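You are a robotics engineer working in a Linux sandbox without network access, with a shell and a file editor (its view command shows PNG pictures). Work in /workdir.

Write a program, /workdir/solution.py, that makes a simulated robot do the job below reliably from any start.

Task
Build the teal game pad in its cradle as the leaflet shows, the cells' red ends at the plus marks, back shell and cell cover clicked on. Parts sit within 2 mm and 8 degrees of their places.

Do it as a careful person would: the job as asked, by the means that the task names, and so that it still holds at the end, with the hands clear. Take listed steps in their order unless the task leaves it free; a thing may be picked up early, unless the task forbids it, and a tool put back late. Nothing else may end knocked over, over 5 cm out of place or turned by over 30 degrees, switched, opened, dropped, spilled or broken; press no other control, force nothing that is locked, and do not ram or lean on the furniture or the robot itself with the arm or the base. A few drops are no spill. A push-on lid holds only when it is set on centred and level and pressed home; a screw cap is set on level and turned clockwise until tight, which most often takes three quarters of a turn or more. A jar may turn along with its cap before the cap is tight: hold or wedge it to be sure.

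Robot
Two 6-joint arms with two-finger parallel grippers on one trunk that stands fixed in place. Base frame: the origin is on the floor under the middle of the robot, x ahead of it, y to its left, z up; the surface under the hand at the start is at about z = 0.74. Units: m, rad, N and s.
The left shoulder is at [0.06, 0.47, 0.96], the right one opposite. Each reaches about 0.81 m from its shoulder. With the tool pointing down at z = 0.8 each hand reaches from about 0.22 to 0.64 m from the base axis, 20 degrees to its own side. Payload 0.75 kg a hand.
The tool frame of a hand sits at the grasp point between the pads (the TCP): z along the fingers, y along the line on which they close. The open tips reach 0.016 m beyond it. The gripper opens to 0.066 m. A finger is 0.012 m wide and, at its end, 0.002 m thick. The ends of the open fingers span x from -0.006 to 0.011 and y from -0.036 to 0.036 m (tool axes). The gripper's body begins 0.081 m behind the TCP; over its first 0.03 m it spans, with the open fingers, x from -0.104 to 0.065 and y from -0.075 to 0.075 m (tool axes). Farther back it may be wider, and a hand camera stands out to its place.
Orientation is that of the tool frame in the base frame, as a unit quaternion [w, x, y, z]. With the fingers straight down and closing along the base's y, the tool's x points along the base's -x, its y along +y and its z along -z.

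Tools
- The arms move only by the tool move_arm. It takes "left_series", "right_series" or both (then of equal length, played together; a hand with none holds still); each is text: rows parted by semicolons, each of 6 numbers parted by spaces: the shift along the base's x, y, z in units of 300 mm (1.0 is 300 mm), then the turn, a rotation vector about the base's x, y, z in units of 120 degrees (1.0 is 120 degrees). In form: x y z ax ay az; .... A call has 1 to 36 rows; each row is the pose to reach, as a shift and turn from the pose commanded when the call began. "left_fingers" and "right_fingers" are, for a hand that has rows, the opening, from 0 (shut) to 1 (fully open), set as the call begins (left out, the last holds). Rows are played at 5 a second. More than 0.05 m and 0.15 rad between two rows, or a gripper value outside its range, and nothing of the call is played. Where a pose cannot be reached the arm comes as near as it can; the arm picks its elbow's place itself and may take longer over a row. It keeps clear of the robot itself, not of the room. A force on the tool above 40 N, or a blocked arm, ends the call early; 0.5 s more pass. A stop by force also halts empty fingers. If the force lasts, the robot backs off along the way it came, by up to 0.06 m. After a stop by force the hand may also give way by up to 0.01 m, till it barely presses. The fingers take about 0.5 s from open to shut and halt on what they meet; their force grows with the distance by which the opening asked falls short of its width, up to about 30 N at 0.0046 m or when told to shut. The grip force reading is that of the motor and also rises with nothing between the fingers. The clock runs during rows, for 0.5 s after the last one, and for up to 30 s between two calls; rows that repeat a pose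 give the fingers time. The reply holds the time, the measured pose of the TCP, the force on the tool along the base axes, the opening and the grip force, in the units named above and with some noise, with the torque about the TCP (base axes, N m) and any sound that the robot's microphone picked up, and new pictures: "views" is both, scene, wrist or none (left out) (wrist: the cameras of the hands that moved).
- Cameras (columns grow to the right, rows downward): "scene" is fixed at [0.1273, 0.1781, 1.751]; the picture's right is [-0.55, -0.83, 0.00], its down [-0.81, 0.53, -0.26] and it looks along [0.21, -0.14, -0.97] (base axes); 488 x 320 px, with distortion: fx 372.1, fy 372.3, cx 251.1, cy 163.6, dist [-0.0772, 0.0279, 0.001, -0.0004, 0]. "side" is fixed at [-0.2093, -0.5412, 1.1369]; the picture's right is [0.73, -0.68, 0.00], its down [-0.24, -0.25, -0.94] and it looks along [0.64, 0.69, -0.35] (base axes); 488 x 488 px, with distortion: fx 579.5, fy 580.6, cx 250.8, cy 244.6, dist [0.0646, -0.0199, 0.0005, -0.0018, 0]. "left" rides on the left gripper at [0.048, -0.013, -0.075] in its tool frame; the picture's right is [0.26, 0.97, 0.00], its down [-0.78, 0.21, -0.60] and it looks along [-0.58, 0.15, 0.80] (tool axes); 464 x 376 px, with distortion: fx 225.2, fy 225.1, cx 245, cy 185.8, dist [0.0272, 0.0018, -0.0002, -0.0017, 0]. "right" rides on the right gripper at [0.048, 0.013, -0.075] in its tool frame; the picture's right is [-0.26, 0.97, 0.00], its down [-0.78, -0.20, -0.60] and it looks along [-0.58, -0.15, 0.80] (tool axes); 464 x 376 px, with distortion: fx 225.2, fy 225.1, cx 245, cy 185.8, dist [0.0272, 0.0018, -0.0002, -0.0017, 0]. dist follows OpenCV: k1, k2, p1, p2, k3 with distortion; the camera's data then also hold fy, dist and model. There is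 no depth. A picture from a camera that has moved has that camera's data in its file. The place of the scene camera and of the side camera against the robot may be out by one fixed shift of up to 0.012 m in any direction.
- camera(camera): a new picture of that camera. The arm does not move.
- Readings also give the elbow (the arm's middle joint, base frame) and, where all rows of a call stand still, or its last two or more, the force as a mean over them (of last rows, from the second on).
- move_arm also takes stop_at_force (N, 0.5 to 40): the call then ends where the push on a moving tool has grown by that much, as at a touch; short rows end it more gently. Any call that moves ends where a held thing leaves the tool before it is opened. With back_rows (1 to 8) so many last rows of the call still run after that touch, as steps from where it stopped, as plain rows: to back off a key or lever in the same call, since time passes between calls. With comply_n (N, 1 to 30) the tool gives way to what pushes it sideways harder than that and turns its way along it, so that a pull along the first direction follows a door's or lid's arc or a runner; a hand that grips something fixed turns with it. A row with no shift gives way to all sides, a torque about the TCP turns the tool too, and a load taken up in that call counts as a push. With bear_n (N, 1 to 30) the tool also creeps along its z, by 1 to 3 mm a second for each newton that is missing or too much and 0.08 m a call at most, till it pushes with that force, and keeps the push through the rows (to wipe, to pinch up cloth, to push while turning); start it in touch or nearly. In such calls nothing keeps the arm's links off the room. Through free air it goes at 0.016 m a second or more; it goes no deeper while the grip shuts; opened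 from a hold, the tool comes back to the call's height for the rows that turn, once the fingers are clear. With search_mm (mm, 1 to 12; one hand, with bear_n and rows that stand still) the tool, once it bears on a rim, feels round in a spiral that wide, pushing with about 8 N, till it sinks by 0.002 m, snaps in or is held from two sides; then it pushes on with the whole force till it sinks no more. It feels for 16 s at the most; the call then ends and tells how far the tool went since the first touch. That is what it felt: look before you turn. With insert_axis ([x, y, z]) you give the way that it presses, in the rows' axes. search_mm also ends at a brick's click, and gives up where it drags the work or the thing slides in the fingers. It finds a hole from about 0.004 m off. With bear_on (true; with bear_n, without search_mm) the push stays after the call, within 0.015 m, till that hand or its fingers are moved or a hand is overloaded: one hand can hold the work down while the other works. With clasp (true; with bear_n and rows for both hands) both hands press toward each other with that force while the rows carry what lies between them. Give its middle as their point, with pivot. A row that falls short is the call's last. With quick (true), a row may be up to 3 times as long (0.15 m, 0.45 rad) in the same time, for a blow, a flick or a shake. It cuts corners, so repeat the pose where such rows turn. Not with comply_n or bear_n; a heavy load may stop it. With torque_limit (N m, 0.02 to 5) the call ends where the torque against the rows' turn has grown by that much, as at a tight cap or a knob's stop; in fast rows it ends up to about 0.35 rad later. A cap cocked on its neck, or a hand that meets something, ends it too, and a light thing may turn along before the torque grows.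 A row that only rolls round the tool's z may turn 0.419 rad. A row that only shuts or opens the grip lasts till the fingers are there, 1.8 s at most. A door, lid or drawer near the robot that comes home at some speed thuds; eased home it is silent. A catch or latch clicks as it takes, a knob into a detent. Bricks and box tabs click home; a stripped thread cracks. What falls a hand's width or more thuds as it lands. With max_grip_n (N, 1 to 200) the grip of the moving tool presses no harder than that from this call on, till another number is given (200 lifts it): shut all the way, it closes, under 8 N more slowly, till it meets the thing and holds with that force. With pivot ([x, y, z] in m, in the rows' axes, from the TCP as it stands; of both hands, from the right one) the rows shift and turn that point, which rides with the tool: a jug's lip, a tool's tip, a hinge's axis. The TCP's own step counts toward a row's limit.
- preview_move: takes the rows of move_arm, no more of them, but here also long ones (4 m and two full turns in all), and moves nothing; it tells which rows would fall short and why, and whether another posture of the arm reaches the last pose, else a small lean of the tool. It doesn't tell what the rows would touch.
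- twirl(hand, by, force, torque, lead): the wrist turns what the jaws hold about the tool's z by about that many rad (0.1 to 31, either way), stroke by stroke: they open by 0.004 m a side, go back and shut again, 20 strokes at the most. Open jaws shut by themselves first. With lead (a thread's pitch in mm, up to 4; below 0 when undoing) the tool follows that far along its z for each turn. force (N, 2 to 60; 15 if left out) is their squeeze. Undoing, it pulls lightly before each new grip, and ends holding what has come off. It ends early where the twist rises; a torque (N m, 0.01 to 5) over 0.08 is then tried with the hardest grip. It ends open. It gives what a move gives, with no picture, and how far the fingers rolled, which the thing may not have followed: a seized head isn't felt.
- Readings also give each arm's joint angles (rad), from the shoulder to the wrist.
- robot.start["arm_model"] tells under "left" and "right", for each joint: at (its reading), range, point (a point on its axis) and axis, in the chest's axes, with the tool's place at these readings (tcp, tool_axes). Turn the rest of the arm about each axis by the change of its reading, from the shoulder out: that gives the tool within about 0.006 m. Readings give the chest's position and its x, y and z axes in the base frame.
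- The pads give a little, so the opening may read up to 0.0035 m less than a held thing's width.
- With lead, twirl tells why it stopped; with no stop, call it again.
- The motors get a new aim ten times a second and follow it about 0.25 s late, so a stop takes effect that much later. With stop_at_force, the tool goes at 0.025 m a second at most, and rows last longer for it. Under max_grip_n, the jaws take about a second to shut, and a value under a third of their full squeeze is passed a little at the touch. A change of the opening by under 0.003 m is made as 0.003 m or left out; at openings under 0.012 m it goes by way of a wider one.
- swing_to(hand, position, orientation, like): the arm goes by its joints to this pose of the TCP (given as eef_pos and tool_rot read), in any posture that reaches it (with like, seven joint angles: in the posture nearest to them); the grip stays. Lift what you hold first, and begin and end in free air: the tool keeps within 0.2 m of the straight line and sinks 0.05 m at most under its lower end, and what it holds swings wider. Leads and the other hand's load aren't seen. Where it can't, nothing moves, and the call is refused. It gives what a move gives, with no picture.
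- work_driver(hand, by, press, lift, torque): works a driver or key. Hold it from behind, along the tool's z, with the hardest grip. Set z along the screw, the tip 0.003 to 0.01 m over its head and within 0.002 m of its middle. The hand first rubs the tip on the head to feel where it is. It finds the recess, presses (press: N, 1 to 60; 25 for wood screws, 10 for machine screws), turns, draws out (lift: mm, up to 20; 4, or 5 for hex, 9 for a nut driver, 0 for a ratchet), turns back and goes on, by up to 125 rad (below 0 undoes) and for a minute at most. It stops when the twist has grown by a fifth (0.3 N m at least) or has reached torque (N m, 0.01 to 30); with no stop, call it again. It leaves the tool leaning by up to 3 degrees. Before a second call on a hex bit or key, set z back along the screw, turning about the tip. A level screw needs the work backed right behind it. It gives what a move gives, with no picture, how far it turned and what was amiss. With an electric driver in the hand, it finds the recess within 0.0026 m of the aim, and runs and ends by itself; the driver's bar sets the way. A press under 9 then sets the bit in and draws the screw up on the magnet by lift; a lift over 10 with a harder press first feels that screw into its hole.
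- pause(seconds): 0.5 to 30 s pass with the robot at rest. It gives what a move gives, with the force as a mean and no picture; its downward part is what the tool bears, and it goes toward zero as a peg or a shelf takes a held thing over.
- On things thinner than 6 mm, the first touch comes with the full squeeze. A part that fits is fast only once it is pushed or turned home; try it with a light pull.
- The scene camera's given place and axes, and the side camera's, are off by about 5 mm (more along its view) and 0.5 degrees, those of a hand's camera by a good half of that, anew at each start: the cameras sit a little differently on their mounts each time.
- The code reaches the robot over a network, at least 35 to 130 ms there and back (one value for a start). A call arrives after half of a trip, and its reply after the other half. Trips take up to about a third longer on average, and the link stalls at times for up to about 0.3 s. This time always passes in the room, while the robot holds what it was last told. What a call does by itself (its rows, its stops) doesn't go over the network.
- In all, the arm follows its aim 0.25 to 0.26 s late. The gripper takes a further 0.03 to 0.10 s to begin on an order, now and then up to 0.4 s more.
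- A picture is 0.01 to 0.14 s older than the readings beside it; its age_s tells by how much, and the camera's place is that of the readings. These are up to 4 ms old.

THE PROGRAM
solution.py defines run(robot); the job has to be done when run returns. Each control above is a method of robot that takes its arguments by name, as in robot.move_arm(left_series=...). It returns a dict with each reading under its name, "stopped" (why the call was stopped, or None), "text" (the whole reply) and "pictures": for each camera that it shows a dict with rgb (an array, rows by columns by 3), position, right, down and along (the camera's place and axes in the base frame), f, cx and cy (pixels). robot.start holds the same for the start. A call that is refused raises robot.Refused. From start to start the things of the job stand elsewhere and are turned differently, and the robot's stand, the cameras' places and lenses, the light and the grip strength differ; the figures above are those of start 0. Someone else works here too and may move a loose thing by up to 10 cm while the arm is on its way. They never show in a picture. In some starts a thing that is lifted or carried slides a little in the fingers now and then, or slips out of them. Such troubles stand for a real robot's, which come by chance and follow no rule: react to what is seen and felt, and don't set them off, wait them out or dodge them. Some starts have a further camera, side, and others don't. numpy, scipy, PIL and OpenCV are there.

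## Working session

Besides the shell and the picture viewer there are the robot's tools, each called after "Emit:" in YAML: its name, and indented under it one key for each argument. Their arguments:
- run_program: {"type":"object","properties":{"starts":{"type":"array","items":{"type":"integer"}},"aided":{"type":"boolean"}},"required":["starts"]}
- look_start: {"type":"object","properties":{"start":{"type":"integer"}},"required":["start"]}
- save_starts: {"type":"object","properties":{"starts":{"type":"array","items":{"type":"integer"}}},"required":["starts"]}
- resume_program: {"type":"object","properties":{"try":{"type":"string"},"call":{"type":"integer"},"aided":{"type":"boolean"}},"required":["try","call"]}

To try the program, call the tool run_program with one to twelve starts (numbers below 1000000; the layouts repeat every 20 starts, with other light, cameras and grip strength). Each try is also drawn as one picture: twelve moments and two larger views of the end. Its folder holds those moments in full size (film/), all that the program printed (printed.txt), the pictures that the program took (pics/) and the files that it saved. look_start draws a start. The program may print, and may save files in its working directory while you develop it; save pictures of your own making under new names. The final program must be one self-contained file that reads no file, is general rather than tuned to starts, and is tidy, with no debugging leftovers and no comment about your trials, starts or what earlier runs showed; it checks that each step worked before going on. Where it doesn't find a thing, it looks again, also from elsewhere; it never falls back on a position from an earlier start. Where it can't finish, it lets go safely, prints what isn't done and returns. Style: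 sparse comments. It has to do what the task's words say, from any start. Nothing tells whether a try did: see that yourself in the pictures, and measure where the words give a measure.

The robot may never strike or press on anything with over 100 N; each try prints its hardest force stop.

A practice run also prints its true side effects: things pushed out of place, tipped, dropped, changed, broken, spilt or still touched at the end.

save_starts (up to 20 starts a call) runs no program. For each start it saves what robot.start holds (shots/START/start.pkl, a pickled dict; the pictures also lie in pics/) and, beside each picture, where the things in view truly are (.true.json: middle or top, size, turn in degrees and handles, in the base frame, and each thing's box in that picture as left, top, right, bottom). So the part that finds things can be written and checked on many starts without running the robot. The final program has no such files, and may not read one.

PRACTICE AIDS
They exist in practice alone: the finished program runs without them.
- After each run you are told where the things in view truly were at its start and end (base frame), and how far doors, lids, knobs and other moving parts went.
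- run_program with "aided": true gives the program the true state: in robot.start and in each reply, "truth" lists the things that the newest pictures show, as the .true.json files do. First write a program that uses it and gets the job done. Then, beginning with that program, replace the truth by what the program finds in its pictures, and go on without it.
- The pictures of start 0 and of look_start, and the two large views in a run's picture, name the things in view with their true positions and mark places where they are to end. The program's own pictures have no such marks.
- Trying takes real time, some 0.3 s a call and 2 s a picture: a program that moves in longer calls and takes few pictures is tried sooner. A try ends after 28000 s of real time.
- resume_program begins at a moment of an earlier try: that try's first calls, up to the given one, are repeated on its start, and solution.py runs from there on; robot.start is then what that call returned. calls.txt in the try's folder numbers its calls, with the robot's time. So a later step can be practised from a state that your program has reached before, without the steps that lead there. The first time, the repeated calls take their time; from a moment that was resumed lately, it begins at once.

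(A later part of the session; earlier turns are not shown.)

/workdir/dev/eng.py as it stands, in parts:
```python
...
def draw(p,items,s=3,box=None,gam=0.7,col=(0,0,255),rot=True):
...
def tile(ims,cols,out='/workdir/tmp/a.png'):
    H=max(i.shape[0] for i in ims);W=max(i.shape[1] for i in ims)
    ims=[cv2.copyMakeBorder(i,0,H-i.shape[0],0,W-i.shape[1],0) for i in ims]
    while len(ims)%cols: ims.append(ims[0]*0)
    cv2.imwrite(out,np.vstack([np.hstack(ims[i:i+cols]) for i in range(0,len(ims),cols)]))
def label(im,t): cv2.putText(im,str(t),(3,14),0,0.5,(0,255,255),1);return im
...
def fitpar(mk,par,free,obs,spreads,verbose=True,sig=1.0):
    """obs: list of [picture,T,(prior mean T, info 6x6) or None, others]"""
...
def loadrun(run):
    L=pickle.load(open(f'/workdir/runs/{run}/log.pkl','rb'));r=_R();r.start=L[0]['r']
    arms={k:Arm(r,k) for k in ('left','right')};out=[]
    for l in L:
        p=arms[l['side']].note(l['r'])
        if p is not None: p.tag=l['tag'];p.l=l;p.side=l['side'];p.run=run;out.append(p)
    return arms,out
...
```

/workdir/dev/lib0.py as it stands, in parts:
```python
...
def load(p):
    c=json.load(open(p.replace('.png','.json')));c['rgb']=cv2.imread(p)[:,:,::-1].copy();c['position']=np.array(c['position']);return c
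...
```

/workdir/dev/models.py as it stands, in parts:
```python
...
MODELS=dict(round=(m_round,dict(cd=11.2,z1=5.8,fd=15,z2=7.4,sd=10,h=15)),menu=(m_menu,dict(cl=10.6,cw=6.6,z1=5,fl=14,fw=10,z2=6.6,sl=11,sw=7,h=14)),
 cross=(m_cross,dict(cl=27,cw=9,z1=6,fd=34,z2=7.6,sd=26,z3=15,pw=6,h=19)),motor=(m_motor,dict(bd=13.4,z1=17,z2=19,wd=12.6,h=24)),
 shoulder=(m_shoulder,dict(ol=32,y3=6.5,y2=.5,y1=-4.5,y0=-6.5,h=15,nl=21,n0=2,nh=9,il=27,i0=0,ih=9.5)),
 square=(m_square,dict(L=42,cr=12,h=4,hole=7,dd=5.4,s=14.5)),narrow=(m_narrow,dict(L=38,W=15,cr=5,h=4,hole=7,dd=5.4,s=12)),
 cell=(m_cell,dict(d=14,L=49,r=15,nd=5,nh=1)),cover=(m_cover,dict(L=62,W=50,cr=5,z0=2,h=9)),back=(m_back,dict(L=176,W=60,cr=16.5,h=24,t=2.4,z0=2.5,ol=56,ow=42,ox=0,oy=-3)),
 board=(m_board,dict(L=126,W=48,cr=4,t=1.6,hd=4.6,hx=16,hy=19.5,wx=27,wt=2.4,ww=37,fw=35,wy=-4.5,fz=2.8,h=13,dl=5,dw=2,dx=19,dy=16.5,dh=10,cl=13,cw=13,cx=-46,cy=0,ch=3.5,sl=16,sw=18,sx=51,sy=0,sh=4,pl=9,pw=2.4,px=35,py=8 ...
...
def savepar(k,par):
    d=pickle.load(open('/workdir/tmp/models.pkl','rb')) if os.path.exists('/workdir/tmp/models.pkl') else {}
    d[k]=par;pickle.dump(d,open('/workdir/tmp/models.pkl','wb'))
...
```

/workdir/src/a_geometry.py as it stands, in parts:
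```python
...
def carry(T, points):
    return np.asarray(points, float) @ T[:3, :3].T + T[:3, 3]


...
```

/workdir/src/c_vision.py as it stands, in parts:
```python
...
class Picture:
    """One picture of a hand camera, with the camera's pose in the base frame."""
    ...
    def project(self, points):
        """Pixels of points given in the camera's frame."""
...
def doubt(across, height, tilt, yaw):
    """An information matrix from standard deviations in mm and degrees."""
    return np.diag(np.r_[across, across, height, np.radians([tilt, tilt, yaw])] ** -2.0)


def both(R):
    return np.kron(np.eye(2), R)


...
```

```bash
cd /workdir; cat dev/eng.py dev/models.py dev/t13.py dev/e5.py dev/shellfit.py; cat mont.py up.py
```

```text
import sys,glob,pickle,json,time
for _f in sorted(glob.glob('/workdir/src/*.py')):
    exec(compile(open(_f).read(),_f,'exec'))
np.set_printoptions(precision=2,suppress=True,linewidth=200)
def getviews(run):
    out=[]
    for l in pickle.load(open(f'/workdir/runs/{run}/log.pkl','rb')):
        if l['tag']=='view':
            p=Picture(l['r']['pictures'][l['side']]);p.side=l['side'];p.r=l['r'];p.cmd=l['cmd'];p.run=run;p.gap=l['r'][l['side']+'_finger_gap']*1000;out.append(p)
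    return out
def loadpic(path):
    c=json.load(open(path.replace('.png','.json')));c['rgb']=cv2.imread(path)[:,:,::-1].copy();return Picture(c)
def draw(p,items,s=3,box=None,gam=0.7,col=(0,0,255),rot=True):
    im=(255*(p.rgb[:,:,::-1]/255.)**gam).astype(np.uint8)
    x0,y0,x1,y1=[int(v) for v in box] if box is not None else (0,0,*p.size)
    M=np.array([[s,0,-s*x0+(s-1)/2],[0,s,-s*y0+(s-1)/2]],float)
    im=cv2.warpAffine(im,M,(int((x1-x0)*s),int((y1-y0)*s)),flags=cv2.INTER_CUBIC)
    for it in items:
        if isinstance(it,tuple):
            sh,T=it[:2];k=visible_edges(p,sh,T,it[2] if len(it)>2 else ());uv=p.project(carry(T,sh.points[k]))
        else: uv=it
        for u in uv@M[:,:2].T+M[:,2]:
            if 0<=u[0]<im.shape[1]-1 and 0<=u[1]<im.shape[0]-1: im[int(u[1]):int(u[1])+2,int(u[0]):int(u[0])+2]=col
    return im[::-1,::-1].copy() if rot else im
def tile(ims,cols,out='/workdir/tmp/a.png'):
    H=max(i.shape[0] for i in ims);W=max(i.shape[1] for i in ims)
    ims=[cv2.copyMakeBorder(i,0,H-i.shape[0],0,W-i.shape[1],0) for i in ims]
    while len(ims)%cols: ims.append(ims[0]*0)
    cv2.imwrite(out,np.vstack([np.hstack(ims[i:i+cols]) for i in range(0,len(ims),cols)]))
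def label(im,t): cv2.putText(im,str(t),(3,14),0,0.5,(0,255,255),1);return im
def darkmask(p):
    s=cv2.GaussianBlur(p.rgb.astype(np.float32),(0,0),1.2);mx=s.max(2);mn=s.min(2)
    m=((mx<np.percentile(mx,90)*0.5)&(mx-mn<0.3*mx+4)).astype(np.uint8)
    m=cv2.morphologyEx(m,cv2.MORPH_OPEN,np.ones((7,7)));p.masked=cv2.dilate(m,np.ones((7,7)))
def simplefit(p,sh,T,spreads=(5,3,2,1.3,1,0.8),others=(),sig=(30,30,30,.2,.2,.2)):
    T0=T;I=np.diag(1/np.array(sig,float)**2)
    for sp in spreads:
        k=visible_edges(p,sh,T,others)
        if len(k)<8: return T,0,0
        for it in range(3):
            r,w,J=edge_equations(p,T,sh.points[k],sh.tangents[k],sp)
            d=np.zeros(6);e=difference(T0,T)
            for _ in range(3):
                W=w/(1+((r-J@d)/(0.6*sp))**2)**2
                d=np.linalg.solve(J.T@(J*W[:,None])+I,J.T@(W*r)+I@e)
            T=nudged(T,d)
    return T,float((w*(abs(r)<0.7)).mean()),len(k)
_Shape=Shape
_memo={'rec':None,'play':None}
def _along(self,a,b):
    if _memo['play'] is not None: n=next(_memo['play'])
    else:
        n=max(1,round(np.linalg.norm(b-a)/self.spacing))
        if _memo['rec'] is not None: _memo['rec'].append(n)
    return a+(b-a)*((np.arange(n)+0.5)/n)[:,None]
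Shape._along=_along
def parjac(mk,par,free):
    _memo['rec']=[];sh=mk(par);cnt=_memo['rec'];_memo['rec']=None;D=[]
    for f in free:
        q=dict(par);q[f]+=0.004;_memo['play']=iter(cnt);s2=mk(q);_memo['play']=None
        D.append((s2.all_points-sh.all_points)[sh.kept]/0.004)
    return sh,np.stack(D,-1) if D else np.zeros(sh.points.shape+(0,))
def fitpar(mk,par,free,obs,spreads,verbose=True,sig=1.0):
    """obs: list of [picture,T,(prior mean T, info 6x6) or None, others]"""
    par=dict(par)
    for sp in spreads:
        sh,D=parjac(mk,par,free);n=len(free);H=np.eye(n)/sig**2*30;g=np.zeros(n);keep=[];scs=[]
        for o in obs:
            p,T=o[0],o[1];k=visible_edges(p,sh,T,o[3] if len(o)>3 else ());k=distinct_edges(p,sh,T,k) if len(k) else k
            if len(k)<10: keep.append(None);continue
            r,w,J=edge_equations(p,T,sh.points[k],sh.tangents[k],sp)
            Jp=np.einsum('ni,nik->nk',J[:,:3]@T[:3,:3],D[k]);W=w/(1+(r/(0.7*sp))**2)**2
            A=J.T@(J*W[:,None])+np.diag([.01]*3+[30]*3);b=J.T@(W*r)
            if len(o)>2 and o[2] is not None: A=A+o[2][1];b=b+o[2][1]@difference(o[2][0],T)
            B=J.T@(Jp*W[:,None]);Ai=np.linalg.inv(A)
            H+=Jp.T@(Jp*W[:,None])-B.T@Ai@B;g+=Jp.T@(W*r)-B.T@Ai@b;keep.append((Ai,b,B));scs.append((w*(abs(r)<.6)).mean())
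        d=np.linalg.solve(H,g)
        for f,x in zip(free,d): par[f]=round(float(par[f]+x),3)
        for o,kp in zip(obs,keep):
            if kp: o[1]=nudged(o[1],kp[0]@(kp[1]-kp[2]@d))
        if verbose: print(sp,round(np.mean(scs),3),round(abs(d).max(),2) if n else 0,end=' | ')
    print('\n',par);print('sd',{f:round(float(x),2) for f,x in zip(free,np.sqrt(np.diag(np.linalg.inv(H))))})
    return par
class _R: pass
def loadrun(run):
    L=pickle.load(open(f'/workdir/runs/{run}/log.pkl','rb'));r=_R();r.start=L[0]['r']
    arms={k:Arm(r,k) for k in ('left','right')};out=[]
    for l in L:
        p=arms[l['side']].note(l['r'])
        if p is not None: p.tag=l['tag'];p.l=l;p.side=l['side'];p.run=run;out.append(p)
    return arms,out
def ticks(im,s,box,step=20):
    for x in range(int(box[0])//step*step,int(box[2]),step):
        X_=int((x-box[0])*s+(s-1)/2);cv2.line(im,(X_,0),(X_,6),(0,255,255));cv2.putText(im,str(x),(X_-10,18),0,.35,(0,255,255))
    for y in range(int(box[1])//step*step,int(box[3]),step):
        Y_=int((y-box[1])*s+(s-1)/2);cv2.line(im,(0,Y_),(6,Y_),(0,255,255));cv2.putText(im,str(y),(8,Y_+4),0,.35,(0,255,255))
    return im
def G_(p): return type('P',(),p)
def m_round(p):
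    g=G_(p);return Shape(Prism(disc(g.cd),0,g.z1,'key'),Prism(disc(g.fd),g.z1,g.z2,'key'),Prism(disc(g.sd),g.z2,g.h,'key'))
def m_menu(p):
    g=G_(p);return Shape(Prism(rect(g.cl,g.cw),0,g.z1,'grey'),Prism(rect(g.fl,g.fw),g.z1,g.z2,'grey'),Prism(rect(g.sl,g.sw),g.z2,g.h,'grey'))
def m_cross(p):
    g=G_(p);return Shape(Prism(plus(g.cl,g.cw),0,g.z1,'black'),Prism(disc(g.fd),g.z1,g.z2,'black'),Prism(disc(g.sd),g.z2,g.z3,'black'),Prism(rect(g.pw,g.pw),g.z3,g.h,'black'))
def m_motor(p):
    g=G_(p);return Shape(Prism(disc(g.bd),0,g.z1,'steel'),Prism(disc(3),g.z1,g.z2,'steel',drawn=False),Prism(disc(g.wd),g.z2,g.h,'brass'))
def m_shoulder(p):
    g=G_(p);return Shape(Prism(rect(g.ol,g.y3-g.y2,0,(g.y3+g.y2)/2),0,g.h,'black'),Prism(rect(g.nl,g.y2-g.y1,0,(g.y2+g.y1)/2),g.n0,g.nh,'black'),Prism(rect(g.il,g.y1-g.y0,0,(g.y1+g.y0)/2),g.i0,g.ih,'black'))
def m_square(p):
    g=G_(p);return Shape(Prism(rect(g.L,g.L,corner=g.cr),0,g.h,'white',[rect(g.hole,g.hole)]),*[Prism(disc(g.dd,a*g.s,b*g.s),g.h-1,g.h,'black') for a,b in((1,0),(0,1),(-1,0),(0,-1))])
def m_narrow(p):
    g=G_(p);return Shape(Prism(rect(g.L,g.W,corner=g.cr),0,g.h,'white',[rect(g.hole,g.hole)]),*[Prism(disc(g.dd,a*g.s,0),g.h-1,g.h,'black') for a in(1,-1)])
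def m_cell(p):
    g=G_(p);return Shape(Prism(disc(g.d),-g.L/2,g.r,'yellow'),Prism(disc(g.d),g.r,g.L/2,'red'),Prism(disc(g.nd),g.L/2,g.L/2+g.nh,'steel',drawn=False))
def m_cover(p):
    g=G_(p);return Shape(Prism(rect(g.L,g.W,corner=g.cr),g.z0,g.h,'black'),spacing=1.5)
def m_back(p):
    g=G_(p);o=rect(g.L,g.W,corner=g.cr);return Shape(Prism(o,g.h-g.t,g.h,'teal',[rect(g.ol,g.ow,g.ox,g.oy)]),Prism(o,g.z0,g.h-g.t,'teal',[rect(g.L-5,g.W-5,corner=g.cr-2.5)]),spacing=1.5)
def m_board(p):
    g=G_(p);t=g.t
    P=[Prism(rect(g.L,g.W,corner=g.cr),0,t,'green',[disc(g.hd,s*g.hx,g.hy) for s in(1,-1)]),Prism(rect(2*g.wx+g.wt,g.fw,0,g.wy),t,g.fz,'white')]
    P+=[Prism(rect(g.wt,g.ww,s*g.wx,g.wy),t,g.h,'white') for s in(1,-1)]
    P+=[Prism(rect(g.dl,g.dw,s*g.dx,g.wy+k*g.dy),g.fz,g.dh,'white') for s in(1,-1) for k in(-1,0,1)]
    P+=[Prism(rect(g.cl,g.cw,g.cx,g.cy),t,g.ch,'black'),Prism(rect(g.sl,g.sw,g.sx,g.sy),t,g.sh,'steel')]
    P+=[Prism(plus(g.pl,g.pw,g.px,g.wy+s*g.py),t-1,t,'white') for s in(1,-1)]
    return Shape(*P,spacing=1.5)
MODELS=dict(round=(m_round,dict(cd=11.2,z1=5.8,fd=15,z2=7.4,sd=10,h=15)),menu=(m_menu,dict(cl=10.6,cw=6.6,z1=5,fl=14,fw=10,z2=6.6,sl=11,sw=7,h=14)),
 cross=(m_cross,dict(cl=27,cw=9,z1=6,fd=34,z2=7.6,sd=26,z3=15,pw=6,h=19)),motor=(m_motor,dict(bd=13.4,z1=17,z2=19,wd=12.6,h=24)),
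 shoulder=(m_shoulder,dict(ol=32,y3=6.5,y2=.5,y1=-4.5,y0=-6.5,h=15,nl=21,n0=2,nh=9,il=27,i0=0,ih=9.5)),
 square=(m_square,dict(L=42,cr=12,h=4,hole=7,dd=5.4,s=14.5)),narrow=(m_narrow,dict(L=38,W=15,cr=5,h=4,hole=7,dd=5.4,s=12)),
 cell=(m_cell,dict(d=14,L=49,r=15,nd=5,nh=1)),cover=(m_cover,dict(L=62,W=50,cr=5,z0=2,h=9)),back=(m_back,dict(L=176,W=60,cr=16.5,h=24,t=2.4,z0=2.5,ol=56,ow=42,ox=0,oy=-3)),
 board=(m_board,dict(L=126,W=48,cr=4,t=1.6,hd=4.6,hx=16,hy=19.5,wx=27,wt=2.4,ww=37,fw=35,wy=-4.5,fz=2.8,h=13,dl=5,dw=2,dx=19,dy=16.5,dh=10,cl=13,cw=13,cx=-46,cy=0,ch=3.5,sl=16,sw=18,sx=51,sy=0,sh=4,pl=9,pw=2.4,px=35,py=8.3)))
import os
if os.path.exists('/workdir/tmp/models.pkl'):
    for k,v in pickle.load(open('/workdir/tmp/models.pkl','rb')).items(): MODELS[k][1].update(v)
def savepar(k,par):
    d=pickle.load(open('/workdir/tmp/models.pkl','rb')) if os.path.exists('/workdir/tmp/models.pkl') else {}
    d[k]=par;pickle.dump(d,open('/workdir/tmp/models.pkl','wb'))
KIND={'round key':'round','menu':'menu','cross':'cross','motor':'motor','shoulder':'shoulder','square':'square','narrow':'narrow','cell':'cell','cover':'cover','back':'back','board':'board'}
def kind(n): return next(v for k,v in KIND.items() if k in n)
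exec(open('eng.py').read());exec(open('models.py').read())
import lib0
def load8(s):
    L=pickle.load(open(f'/workdir/runs/008_start{s}/log.pkl','rb'));r=_R();r.start=pickle.load(open(f'/workdir/shots/{s}/start.pkl','rb'))
    arms={k:Arm(r,k) for k in ('left','right')};V=[]
    for l in L:
        p=arms[l['side']].note(l['r'])
        if p is not None: p.name=l['name'];p.P=l['P']*1000;p.side=l['side'];V.append(p)
    for k,a in arms.items():
        a.mount=measure_mount([p for p in V if p.side==k][::2],a.nominal_mount)
    for p in V: p.pose=p.arm.tool_at(p.q)@p.arm.mount;mask_fingers(p,p.arm.mount,66)
    return arms,V,r.start['truth'] if 'truth' in r.start else json.load(open(f'/workdir/shots/{s}/pics/000_scene.true.json'))['things']
def truthpose(t):
    k=kind(t['name']);c=np.array(t['centre'])*1000
    if k=='cell': return turned(Z,t['yaw'],c)@turned(Y,90)
    return turned(Z,t['yaw'],c-Z*t['size'][2]*500)
if __name__=='__main__':
    SH={k:m(p) for k,(m,p) in MODELS.items()};ALL=[]
    for s in (0,6,11):
        arms,V,truth=load8(s);G={}
        for p in V: G.setdefault(p.name,[]).append(p)
        exp={}
        for n,ps in G.items():
            t=[t for t in truth if t['name']==n]
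            exp[n]=[truthpose(t[0])] if t else [turned(Z,a,ps[0].P*(1,1,0)+Z*740) for a in (range(0,180,8) if n=='cover' else range(-110,-69,5))]
        for rad in (14,4,2):
            LM=[]
            for n,ps in G.items():
                k=kind(n);ss=[]
                for p in ps:
                    p.pose=p.arm.tool_at(p.q)@p.arm.mount
                    m,T=max((sweep(p,SH[k],T,rad+(6 if k in('back','cover') else 0)) for T in exp[n]),key=lambda a:a[0])
                    g=fit(p,SH[k],T,doubt(5,3,8 if k=='board' else 2,3),(3,2,1.5,1,.8,.8))
                    if g.support>.35 and g.count>30: ss.append(g)
                if len(ss)>2:
                    E=exp[n][0] if len(exp[n])==1 else max(ss,key=lambda g:g.support).pose;free=k in('cover','back')
                    if free: E=turned(Z,heading(E),E[:3,3]*(1,1,0)+Z*740)
                    LM.append((E,doubt(20 if free else 1.5,3 if free or k=='board' else .6,10 if k=='board' else .3,5),ss,n))
            P=calibrate(list(arms.values()),[l[:3] for l in LM])
            for l,T in zip(LM,P): exp[l[3]]=[T]
        print(s,[a.errors*1000 for a in arms.values()])
        for l,T in zip(LM,P):
            print('  ',l[3],len(l[2]),np.mean([g.support for g in l[2]]).round(2),difference(T,l[0])[:3],np.std([difference(seen_pose(g),T)[:3] for g in l[2]],0))
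            for g in l[2]:
                p=g.picture;C=p.arm.tool_at(p.q)@p.arm.mount;p.__dict__.pop('edge_maps',None);ALL.append((kind(l[3]),s,dict(rgb=p.rgb,f=p.focal[0],fy=p.focal[1],cx=p.centre[0],cy=p.centre[1],dist=p.dist,right=X,down=Y,along=Z,position=[0,0,0]),p.masked,inverse(g.camera)@g.pose,inverse(C)@T))
    pickle.dump(ALL,open('../tmp/close.pkl','wb'))


SHELL={0:(.432,.14),1:(.475,.002),2:(.49,.063),3:(.486,-.038),4:(.479,.012),5:(.481,.003),6:(.365,-.008),7:(.489,-.012),8:(.425,-.046),9:(.423,.096),10:(.535,.052),11:(.419,.054),12:(.477,.017),13:(.523,.066),14:(.519,.06),15:(.424,.09),16:(.49,.07),17:(.442,.104),18:(.487,.009),19:(.478,-.052)}
def run(robot):
    import os,pickle,time
    t0=time.time()
    s=int(os.getcwd().split('start')[-1].split('_')[0]);log=[]
    arms=[Arm(robot,k) for k in ('left','right')]
    def ok(q): return (q>=LOWEST).all() and (q<=HIGHEST).all()
    def rec(a,tag,good=True):
        if not good: print('short',tag,[v for k,v in a.reply.items() if 'reach' in k],a.reply['stopped']);a.swing(a.q)
        log.append(dict(tag=tag,side=a.side,aim=a.aim,want=a.want,r={k:v for k,v in a.reply.items() if k!='text'}))
    def go(a,T,tag,**kw):
        a.want=a.joints_for(T)
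        if not ok(a.want): print('not ok',tag,a.want.round(2));return
        rec(a,tag,a.follow(a.arc(a.want),look=tag!='move',**kw))
    home=lambda a:aimed((270,-330*a.sign,960))
    for a in arms: a.swing(a.joints_for(home(a)))
    c=np.r_[np.array(SHELL[s%20])*1000,755]
    for a in arms:
        y=-a.sign
        for x,yy,lean in ((270,330,-15),(270,90,-15),(420,90,-10),(420,330,-10),(540,330,5),(520,130,10)):
            go(a,aimed((x,y*yy,925),0,lean),'survey')
        radial=np.degrees(np.arctan2(*(c-a.shoulder)[1::-1]))
        for roll,lean,side,dist in ((-160,20,0,150),(-85,0,20,170),(-20,-15,-15,140),(50,10,0,210),(100,0,-20,150),(165,10,15,180)):
            for extra in range(0,40,3):
                R=spin(Z*np.radians(radial))@spin(-Y*np.radians(lean+extra))@spin(X*np.radians(side))@spin(Z*np.radians(roll))@DOWN
                T=pose(c-R@(unit([-.36,.1*y,.93])*dist+a.mount[:3,3]),R)
                q=a.joints_for(T)
                if ok(q) and q[2]>.7: break
            T[2,3]=max(T[2,3],815)
            go(a,T,'shell')
        go(a,aimed((330,y*100,900),0,-20),'move')
        for gap in (66,44,24,8):
            rec(a,'finger',a.play_rows([a.aim]*3,opening=gap,look=True))
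        a.play_rows([a.aim],opening=66)
        if s%20 in (6,11,9,8) and a.side=='left':
            b={6:(484,-40,760),11:(535,-4,760)}.get(s%20,c+[125,0,5])
            for roll in (-165,-110,-55,0,55,110,165):
                for extra in range(0,40,3):
                    R=spin(Z*np.radians(radial))@spin(-Y*np.radians(extra))@spin(Z*np.radians(roll))@DOWN
                    T=pose(b-R@(unit([-.36,.1*y,.93])*165+a.mount[:3,3]),R)
                    q=a.joints_for(T)
                    if ok(q) and q[2]>.65: break
                T[2,3]=max(T[2,3],825)
                go(a,T,'back')
        go(a,home(a),'move')
    pickle.dump(log,open('log.pkl','wb'))
    print('real',round(time.time()-t0),'sim',a.reply['clock'])
exec(open('/workdir/dev/eng.py').read())
from lib0 import SHELL
PAR=dict(L=176,W=58,cr=16,wall=2.2,H=11,fl=2,kx=42.5,ks=14.3,kd=12.2,cx=42.5,cl=28,cw=9.5,mx=11.7,my=-10,ml=11.2,mw=7.5,rx=73,ro=19.5,ri=15,rh=6,px=15.5,py=18.5,pd=7,ph=14,qd=3.5,qh=19,sq=6,sh=13,sh2=13,nx=45,nl=22,nh=5,ky=0,ry=0)
def mk(p):
    g=type('P',(),p)
    out=rect(g.L,g.W,corner=g.cr);inn=rect(g.L-2*g.wall,g.W-2*g.wall,corner=g.cr-g.wall)
    holes=[disc(g.kd,-g.kx+a*g.ks,g.ky+b*g.ks) for a,b in ((1,0),(0,1),(-1,0),(0,-1))]+[plus(g.cl,g.cw,g.cx,g.ky)]+[rect(g.ml,g.mw,s*g.mx,g.my) for s in (1,-1)]
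    a,b=g.nx+g.nl/2,g.nx-g.nl/2;yo,yi=g.W/2,g.W/2-g.wall
    ro,ri=np.roll(out,-7,0),np.roll(inn,-7,0)
    C=np.vstack([[(-a,yo)],ro,[(a,yo),(a,yi)],ri[::-1],[(-a,yi)]])
    P=[Prism(out,-g.fl,0,'teal',holes),Prism(out,0,g.nh,'teal',[inn]),Prism(C,g.nh,g.H,'teal'),Prism(rect(2*b,g.wall,0,(yo+yi)/2),g.nh,g.H,'teal')]
    for s in (1,-1):
        P+=[Prism(disc(g.ro,s*g.rx,g.ry),0,g.rh,'teal',[disc(g.ri,s*g.rx,g.ry)]),Prism(disc(g.pd,s*g.px,g.py),0,g.ph,'teal'),Prism(disc(g.qd,s*g.px,g.py),g.ph,g.qh,'teal')]
    P+=[Prism(rect(g.sq,g.sq,-g.kx,g.ky),0,g.sh,'teal'),Prism(rect(g.sq,g.sq,0,g.my),0,g.sh2,'teal')]
    return Shape(*P,spacing=1.5)
def teal(p):
    s=p.smooth;r,g,b=s[...,0],s[...,1],s[...,2]
    return (np.minimum(g-r,g*1.15-b)/(g+10)>0.13)
def coarse(p,sh,T):
    # image-space search on the floor holes + rim
    gx=cv2.Sobel(p.tones,cv2.CV_32F,1,0)/8;gy=cv2.Sobel(p.tones,cv2.CV_32F,0,1)/8
    maps=[]
    for a in np.arange(8)*np.pi/8:
        m=np.linalg.norm(gx*np.cos(a)+gy*np.sin(a),axis=2);o=np.linalg.norm(gx*np.sin(a)-gy*np.cos(a),axis=2)
        m=np.maximum(m-o,0);m=m/(m+4);m=cv2.dilate(m,np.ones((3,3)));m[p.masked>0]=0.2;maps.append(np.pad(m,60,constant_values=0.2))
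    maps=np.array(maps);best=(-1,)
    D=np.stack(np.meshgrid(np.arange(-40,41,2),np.arange(-40,41,2)),-1).reshape(-1,2)
    for yaw in (-4,-2,0,2,4):
      for dz in (-6,0,6):
        U=shifted(T@turned(Z,yaw),unit(T[:3,3])*dz);k=visible_edges(p,sh,U)[::3]
        P,uv,n=edge_frames(p,U,sh.points[k],sh.tangents[k]);o=np.round(np.arctan2(n[:,1],n[:,0])/np.pi*8).astype(int)%8
        at=np.round(uv).astype(int)[None]+D[:,None]+60
        sc=maps[o[None],at[...,1],at[...,0]].mean(1);i=sc.argmax()
        if sc[i]>best[0]:
            c=P.mean(0);c2=c+np.r_[D[i]/p.focal*c[2],0];best=(sc[i],pose(turn=spin(np.cross(unit(c),unit(c2))))@U)
    return best[1]
if __name__=='__main__':
    sh=mk(PAR);res=[];ims=[]
    for s in (6,8,10,11):
        for i,p in enumerate(getviews(f'007_start{s}')):
            darkmask(p)
            T=inverse(p.pose)@turned(Z,-90,(SHELL[s][0]*1000,SHELL[s][1]*1000,753))
            T=coarse(p,sh,T);T,sc,n=simplefit(p,sh,T);res.append((s,i,T,sc,n))
            W=p.pose@T;print(s,i,round(sc,2),n,W[:3,3],np.degrees(spin_of(W@turned(Z,90)))) if i%7==0 else 0
            if s==11 and i in (3,26): ims.append(draw(p,[(sh,T)],2.1))
    pickle.dump(res,open('/workdir/tmp/shellposes.pkl','wb'));tile(ims,2)
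    print(np.sort([r[3] for r in res]))
import sys,cv2,numpy as np,os
# usage: mont.py out cols scale rot(0/1) files...
out,cols,s,rot=sys.argv[1],int(sys.argv[2]),float(sys.argv[3]),int(sys.argv[4])
crop=os.environ.get('CROP');g=float(os.environ.get('GAM',1))
ims=[]
for f in sys.argv[5:]:
    im=cv2.imread(f)
    if crop:
        x0,y0,x1,y1=map(int,crop.split(','));im=im[y0:y1,x0:x1]
    if g!=1: im=(255*(im/255.)**g).astype(np.uint8)
    im=cv2.resize(im,None,fx=s,fy=s,interpolation=cv2.INTER_CUBIC if s>=1 else cv2.INTER_AREA)
    if rot: im=im[::-1,::-1].copy()
    cv2.putText(im,os.path.basename(f)[:-4],(3,14),0,0.5,(0,255,255),1)
    ims.append(im)
H=max(i.shape[0] for i in ims);W=max(i.shape[1] for i in ims)
ims=[cv2.copyMakeBorder(i,0,H-i.shape[0],0,W-i.shape[1],0) for i in ims]
while len(ims)%cols: ims.append(ims[0]*0)
cv2.imwrite(out,np.vstack([np.hstack(ims[i:i+cols]) for i in range(0,len(ims),cols)]))
import sys,cv2
# usage: up.py in out scale [x0 y0 x1 y1] [rot180]
a=sys.argv
im=cv2.imread(a[1]); s=float(a[3])
if len(a)>7:
    x0,y0,x1,y1=map(int,a[4:8]); im=im[y0:y1,x0:x1]
im=cv2.resize(im,None,fx=s,fy=s,interpolation=cv2.INTER_CUBIC)
if a[-1]=='r': im=im[::-1,::-1]
cv2.imwrite(a[2],im)
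```

View /workdir/start0/pics/000_scene.png

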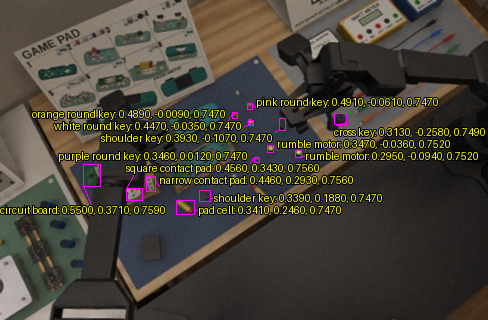

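```bash
cd /workdir/dev; cat > t14.py <<'E'
exec(open('eng.py').read())
arms,P=loadrun('009_start'+sys.argv[1])
tile([label(draw(p,[],1.0),p.side[0]+str(i)) for i,p in enumerate([p for p in P if p.tag=='survey'])],4)
E
python t14.py 26; ls ../runs/00[3-6]*/pics | head -80
```

```text
../runs/003_start0/pics:
000_left.json
000_left.png
000_right.json
000_right.png
000_scene.json
000_scene.png
000_side.json
000_side.png
002_left.json
002_left.png
003_left.json
003_left.png
005_left.json
005_left.png
006_left.json
006_left.png
007_left.json
007_left.png
008_left.json
008_left.png
009_left.json
009_left.png
011_left.json
011_left.png
012_left.json
012_left.png
013_left.json
013_left.png
014_left.json
014_left.png
017_left.json
017_left.png
018_left.json
018_left.png
019_left.json
019_left.png
021_left.json
021_left.png
022_left.json
022_left.png
023_left.json
023_left.png
024_left.json
024_left.png
026_left.json
026_left.png
028_left.json
028_left.png
029_left.json
029_left.png
031_left.json
031_left.png
032_left.json
032_left.png
034_left.json
034_left.png
035_left.json
035_left.png
037_left.json
037_left.png
039_left.json
039_left.png
040_left.json
040_left.png
041_left.json
041_left.png
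043_left.json
043_left.png
044_left.json
044_left.png
047_right.json
047_right.png
048_right.json
048_right.png
049_right.json
049_right.png
051_right.json
051_right.png
052_right.json
```

View /workdir/tmp/a.png

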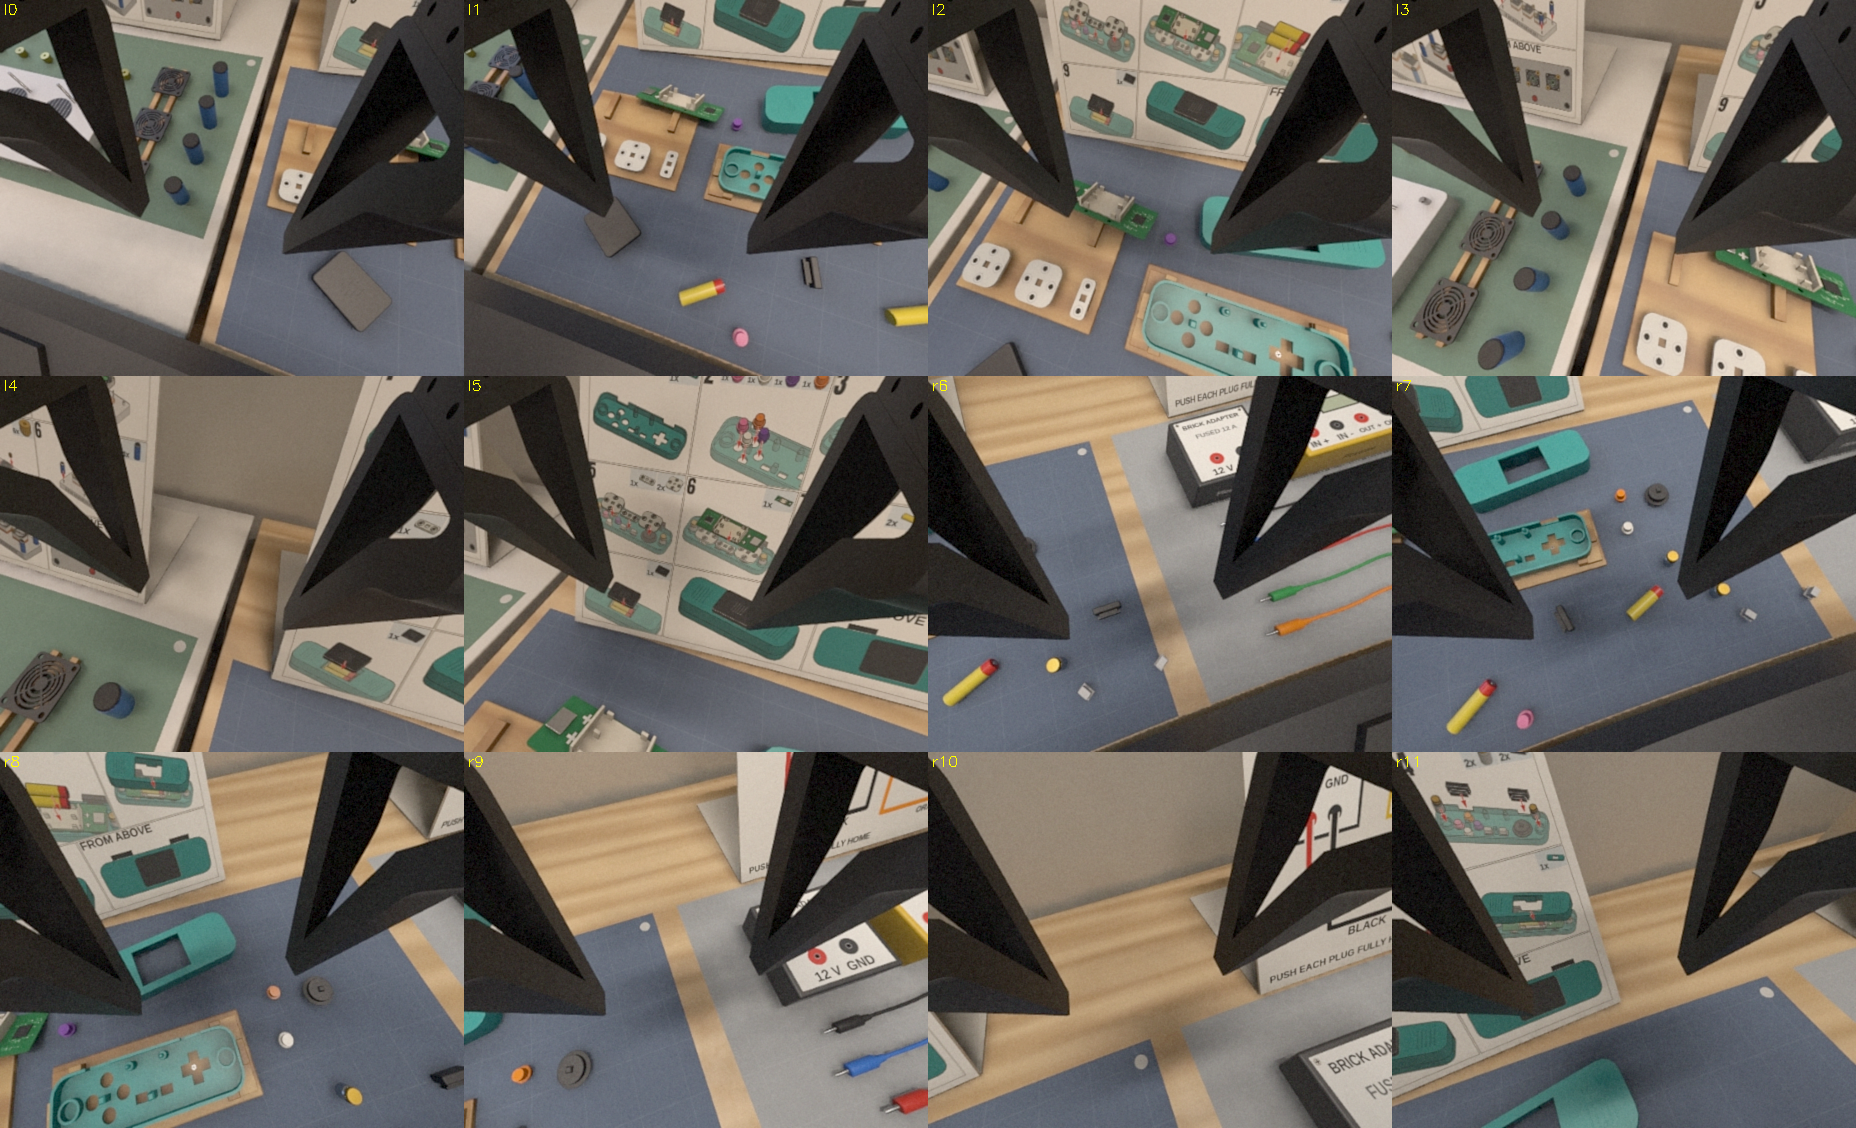

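```bash
cd /workdir/dev; cat > t15.py <<'E'
exec(open('eng.py').read());exec(open('models.py').read())
ALL=pickle.load(open('../tmp/close.pkl','rb'))
def getobs(k):
    obs=[]
    for kk,s,shot,mask,Tf,Tc in ALL:
        if kk!=k: continue
        p=Picture(shot);p.masked=mask;p.s=s
        R=Tc[:3,:3];I=both(R)@doubt(2,.5,.5,5)@both(R).T if k not in('cell','board') else np.diag([1]*3+[300]*3)
        obs.append([p,Tf if k in('board','cell','back','cover') else Tc.copy(),(Tc,I*3)])
    return obs
def show(k,obs,sh,n=8,pts=True,W=230,cols=8,skip=0):
    ims=[]
    obs=sorted(obs,key=lambda o:np.linalg.norm(o[1][:3,3]))[skip:skip+n]
    for o in obs:
        p,T=o[:2];uv=p.project(carry(T,sh.points));c=(uv.min(0)+uv.max(0))/2;r=int((uv.max(0)-uv.min(0)).max()*.6+2);c=c.astype(int)
        box=(c[0]-r,c[1]-r,c[0]+r,c[1]+r);ims.append(draw(p,[(sh,T)] if pts else [],W/2/r,box))
    return ims
if __name__=='__main__':
    ims=[]
    for k in sys.argv[1:]:
        m,par=MODELS[k];obs=getobs(k);print(k,len(obs))
        par=fitpar(m,par,list(par),obs,(2,1.5,1.2,1,1,.8,.8,.8),sig=.7);savepar(k,par)
        ims+=show(k,obs,m(par),pts=False)+show(k,obs,m(par))
    tile(ims,8)
E
time python t15.py round menu cross
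```

```text
round 16
2 0.451 0.41 | 1.5 0.665 0.23 | 1.2 0.747 0.12 | 1 0.765 0.06 | 1 0.785 0.03 | 0.8 0.761 0.02 | 0.8 0.79 0.02 | 0.8 0.769 0.02 | 
 {'cd': 11.085, 'z1': 6.63, 'fd': 15.318, 'z2': 7.043, 'sd': 10.881, 'h': 14.402}
sd {'cd': 0.1, 'z1': 0.09, 'fd': 0.06, 'z2': 0.09, 'sd': 0.06, 'h': 0.08}
menu 23
2 0.508 0.26 | 1.5 0.679 0.11 | 1.2 0.72 0.08 | 1 0.733 0.06 | 1 0.73 0.06 | 0.8 0.733 0.04 | 0.8 0.731 0.04 | 0.8 0.73 0.03 | 
 {'cl': 11.024, 'cw': 6.568, 'z1': 5.302, 'fl': 14.123, 'fw': 10.061, 'z2': 6.469, 'sl': 11.321, 'sw': 7.379, 'h': 13.48}
sd {'cl': 0.11, 'cw': 0.11, 'z1': 0.09, 'fl': 0.07, 'fw': 0.06, 'z2': 0.09, 'sl': 0.07, 'sw': 0.06, 'h': 0.08}
cross 16
2 0.219 0.47 | 1.5 0.368 0.3 | 1.2 0.473 0.14 | 1 0.501 0.06 | 1 0.508 0.05 | 0.8 0.506 0.05 | 0.8 0.503 0.04 | 0.8 0.505 0.03 | 
 {'cl': 27.19, 'cw': 9.092, 'z1': 5.813, 'fd': 34.096, 'z2': 8.608, 'sd': 25.628, 'z3': 15.959, 'pw': 5.927, 'h': 18.684}
sd {'cl': 0.12, 'cw': 0.12, 'z1': 0.1, 'fd': 0.06, 'z2': 0.08, 'sd': 0.05, 'z3': 0.07, 'pw': 0.07, 'h': 0.09}
real	0m3.555s
user	0m3.314s
sys	0m0.336s
```

View /workdir/tmp/a.png

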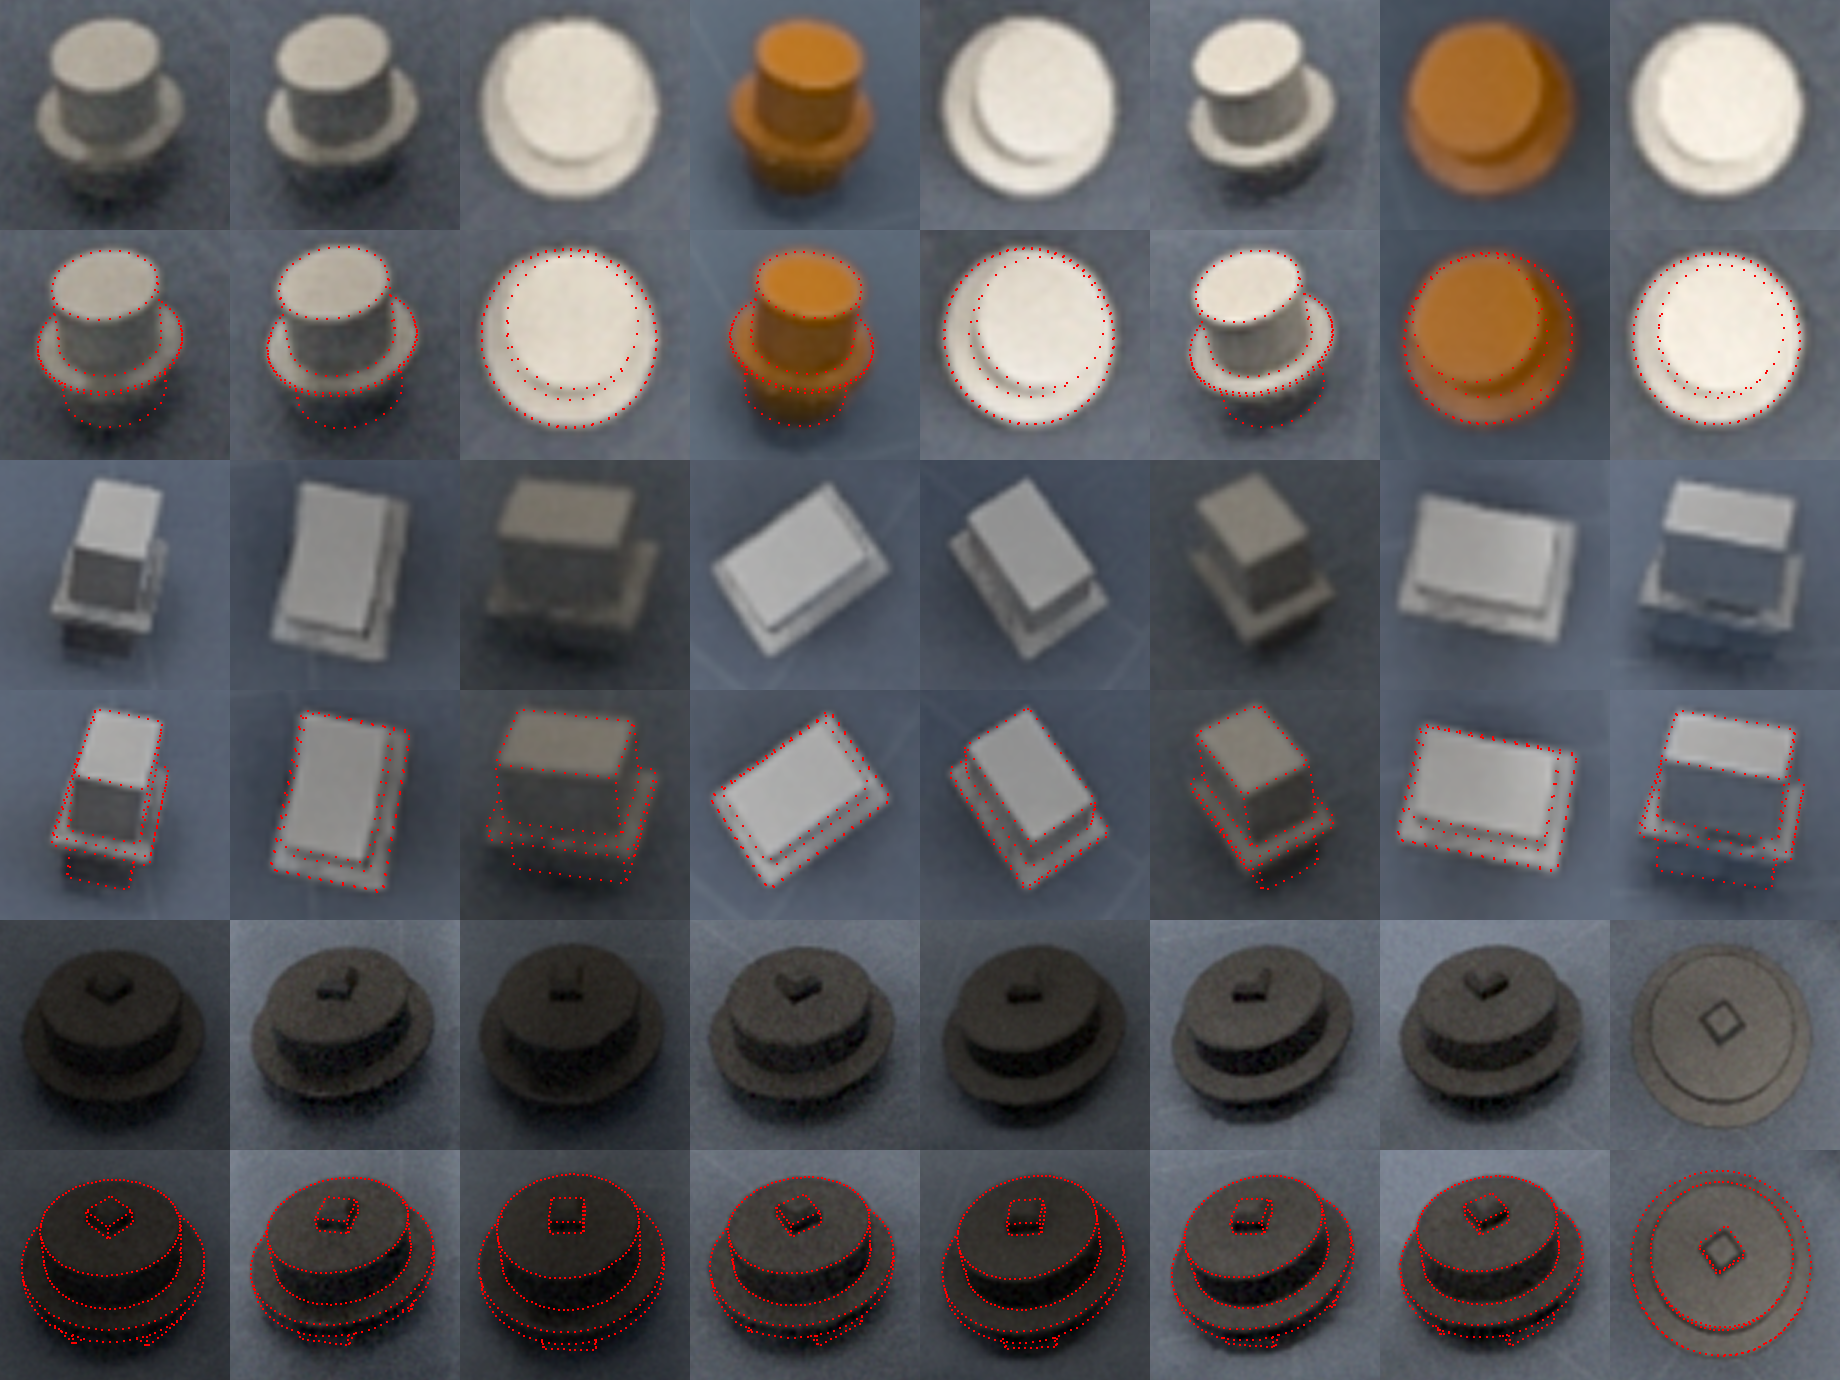

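```bash
cd /workdir/dev; time python t15.py motor shoulder cell
```

```text
motor 12
2 0.467 0.19 | 1.5 0.55 0.15 | 1.2 0.588 0.11 | 1 0.594 0.08 | 1 0.606 0.07 | 0.8 0.622 0.04 | 0.8 0.632 0.04 | 0.8 0.635 0.04 | 
 {'bd': 13.575, 'z1': 16.962, 'z2': 18.274, 'wd': 12.498, 'h': 23.885}
sd {'bd': 0.08, 'z1': 0.13, 'z2': 0.11, 'wd': 0.07, 'h': 0.1}
shoulder 22
2 0.308 0.42 | 1.5 0.476 0.25 | 1.2 0.57 0.19 | 1 0.599 0.12 | 1 0.609 0.12 | 0.8 0.631 0.1 | 0.8 0.593 0.05 | 0.8 0.597 0.04 | 
 {'ol': 31.634, 'y3': 6.385, 'y2': -0.028, 'y1': -4.562, 'y0': -5.669, 'h': 14.358, 'nl': 21.474, 'n0': 1.761, 'nh': 8.148, 'il': 26.575, 'i0': 0.535, 'ih': 8.666}
sd {'ol': 0.07, 'y3': 0.07, 'y2': 0.07, 'y1': 0.1, 'y0': 0.08, 'h': 0.06, 'nl': 0.11, 'n0': 0.13, 'nh': 0.09, 'il': 0.1, 'i0': 0.11, 'ih': 0.09}
cell 16
2 0.851 0.21 | 1.5 0.867 0.09 | 1.2 0.866 0.03 | 1 0.866 0.01 | 1 0.866 0.01 | 0.8 0.863 0.01 | 0.8 0.862 0.01 | 0.8 0.861 0.0 | 
 {'d': 14.156, 'L': 48.669, 'r': 14.958, 'nd': 5.0, 'nh': 1.0}
sd {'d': 0.04, 'L': 0.09, 'r': 0.06, 'nd': 0.13, 'nh': 0.13}
real	0m2.796s
user	0m2.708s
sys	0m0.207s
```

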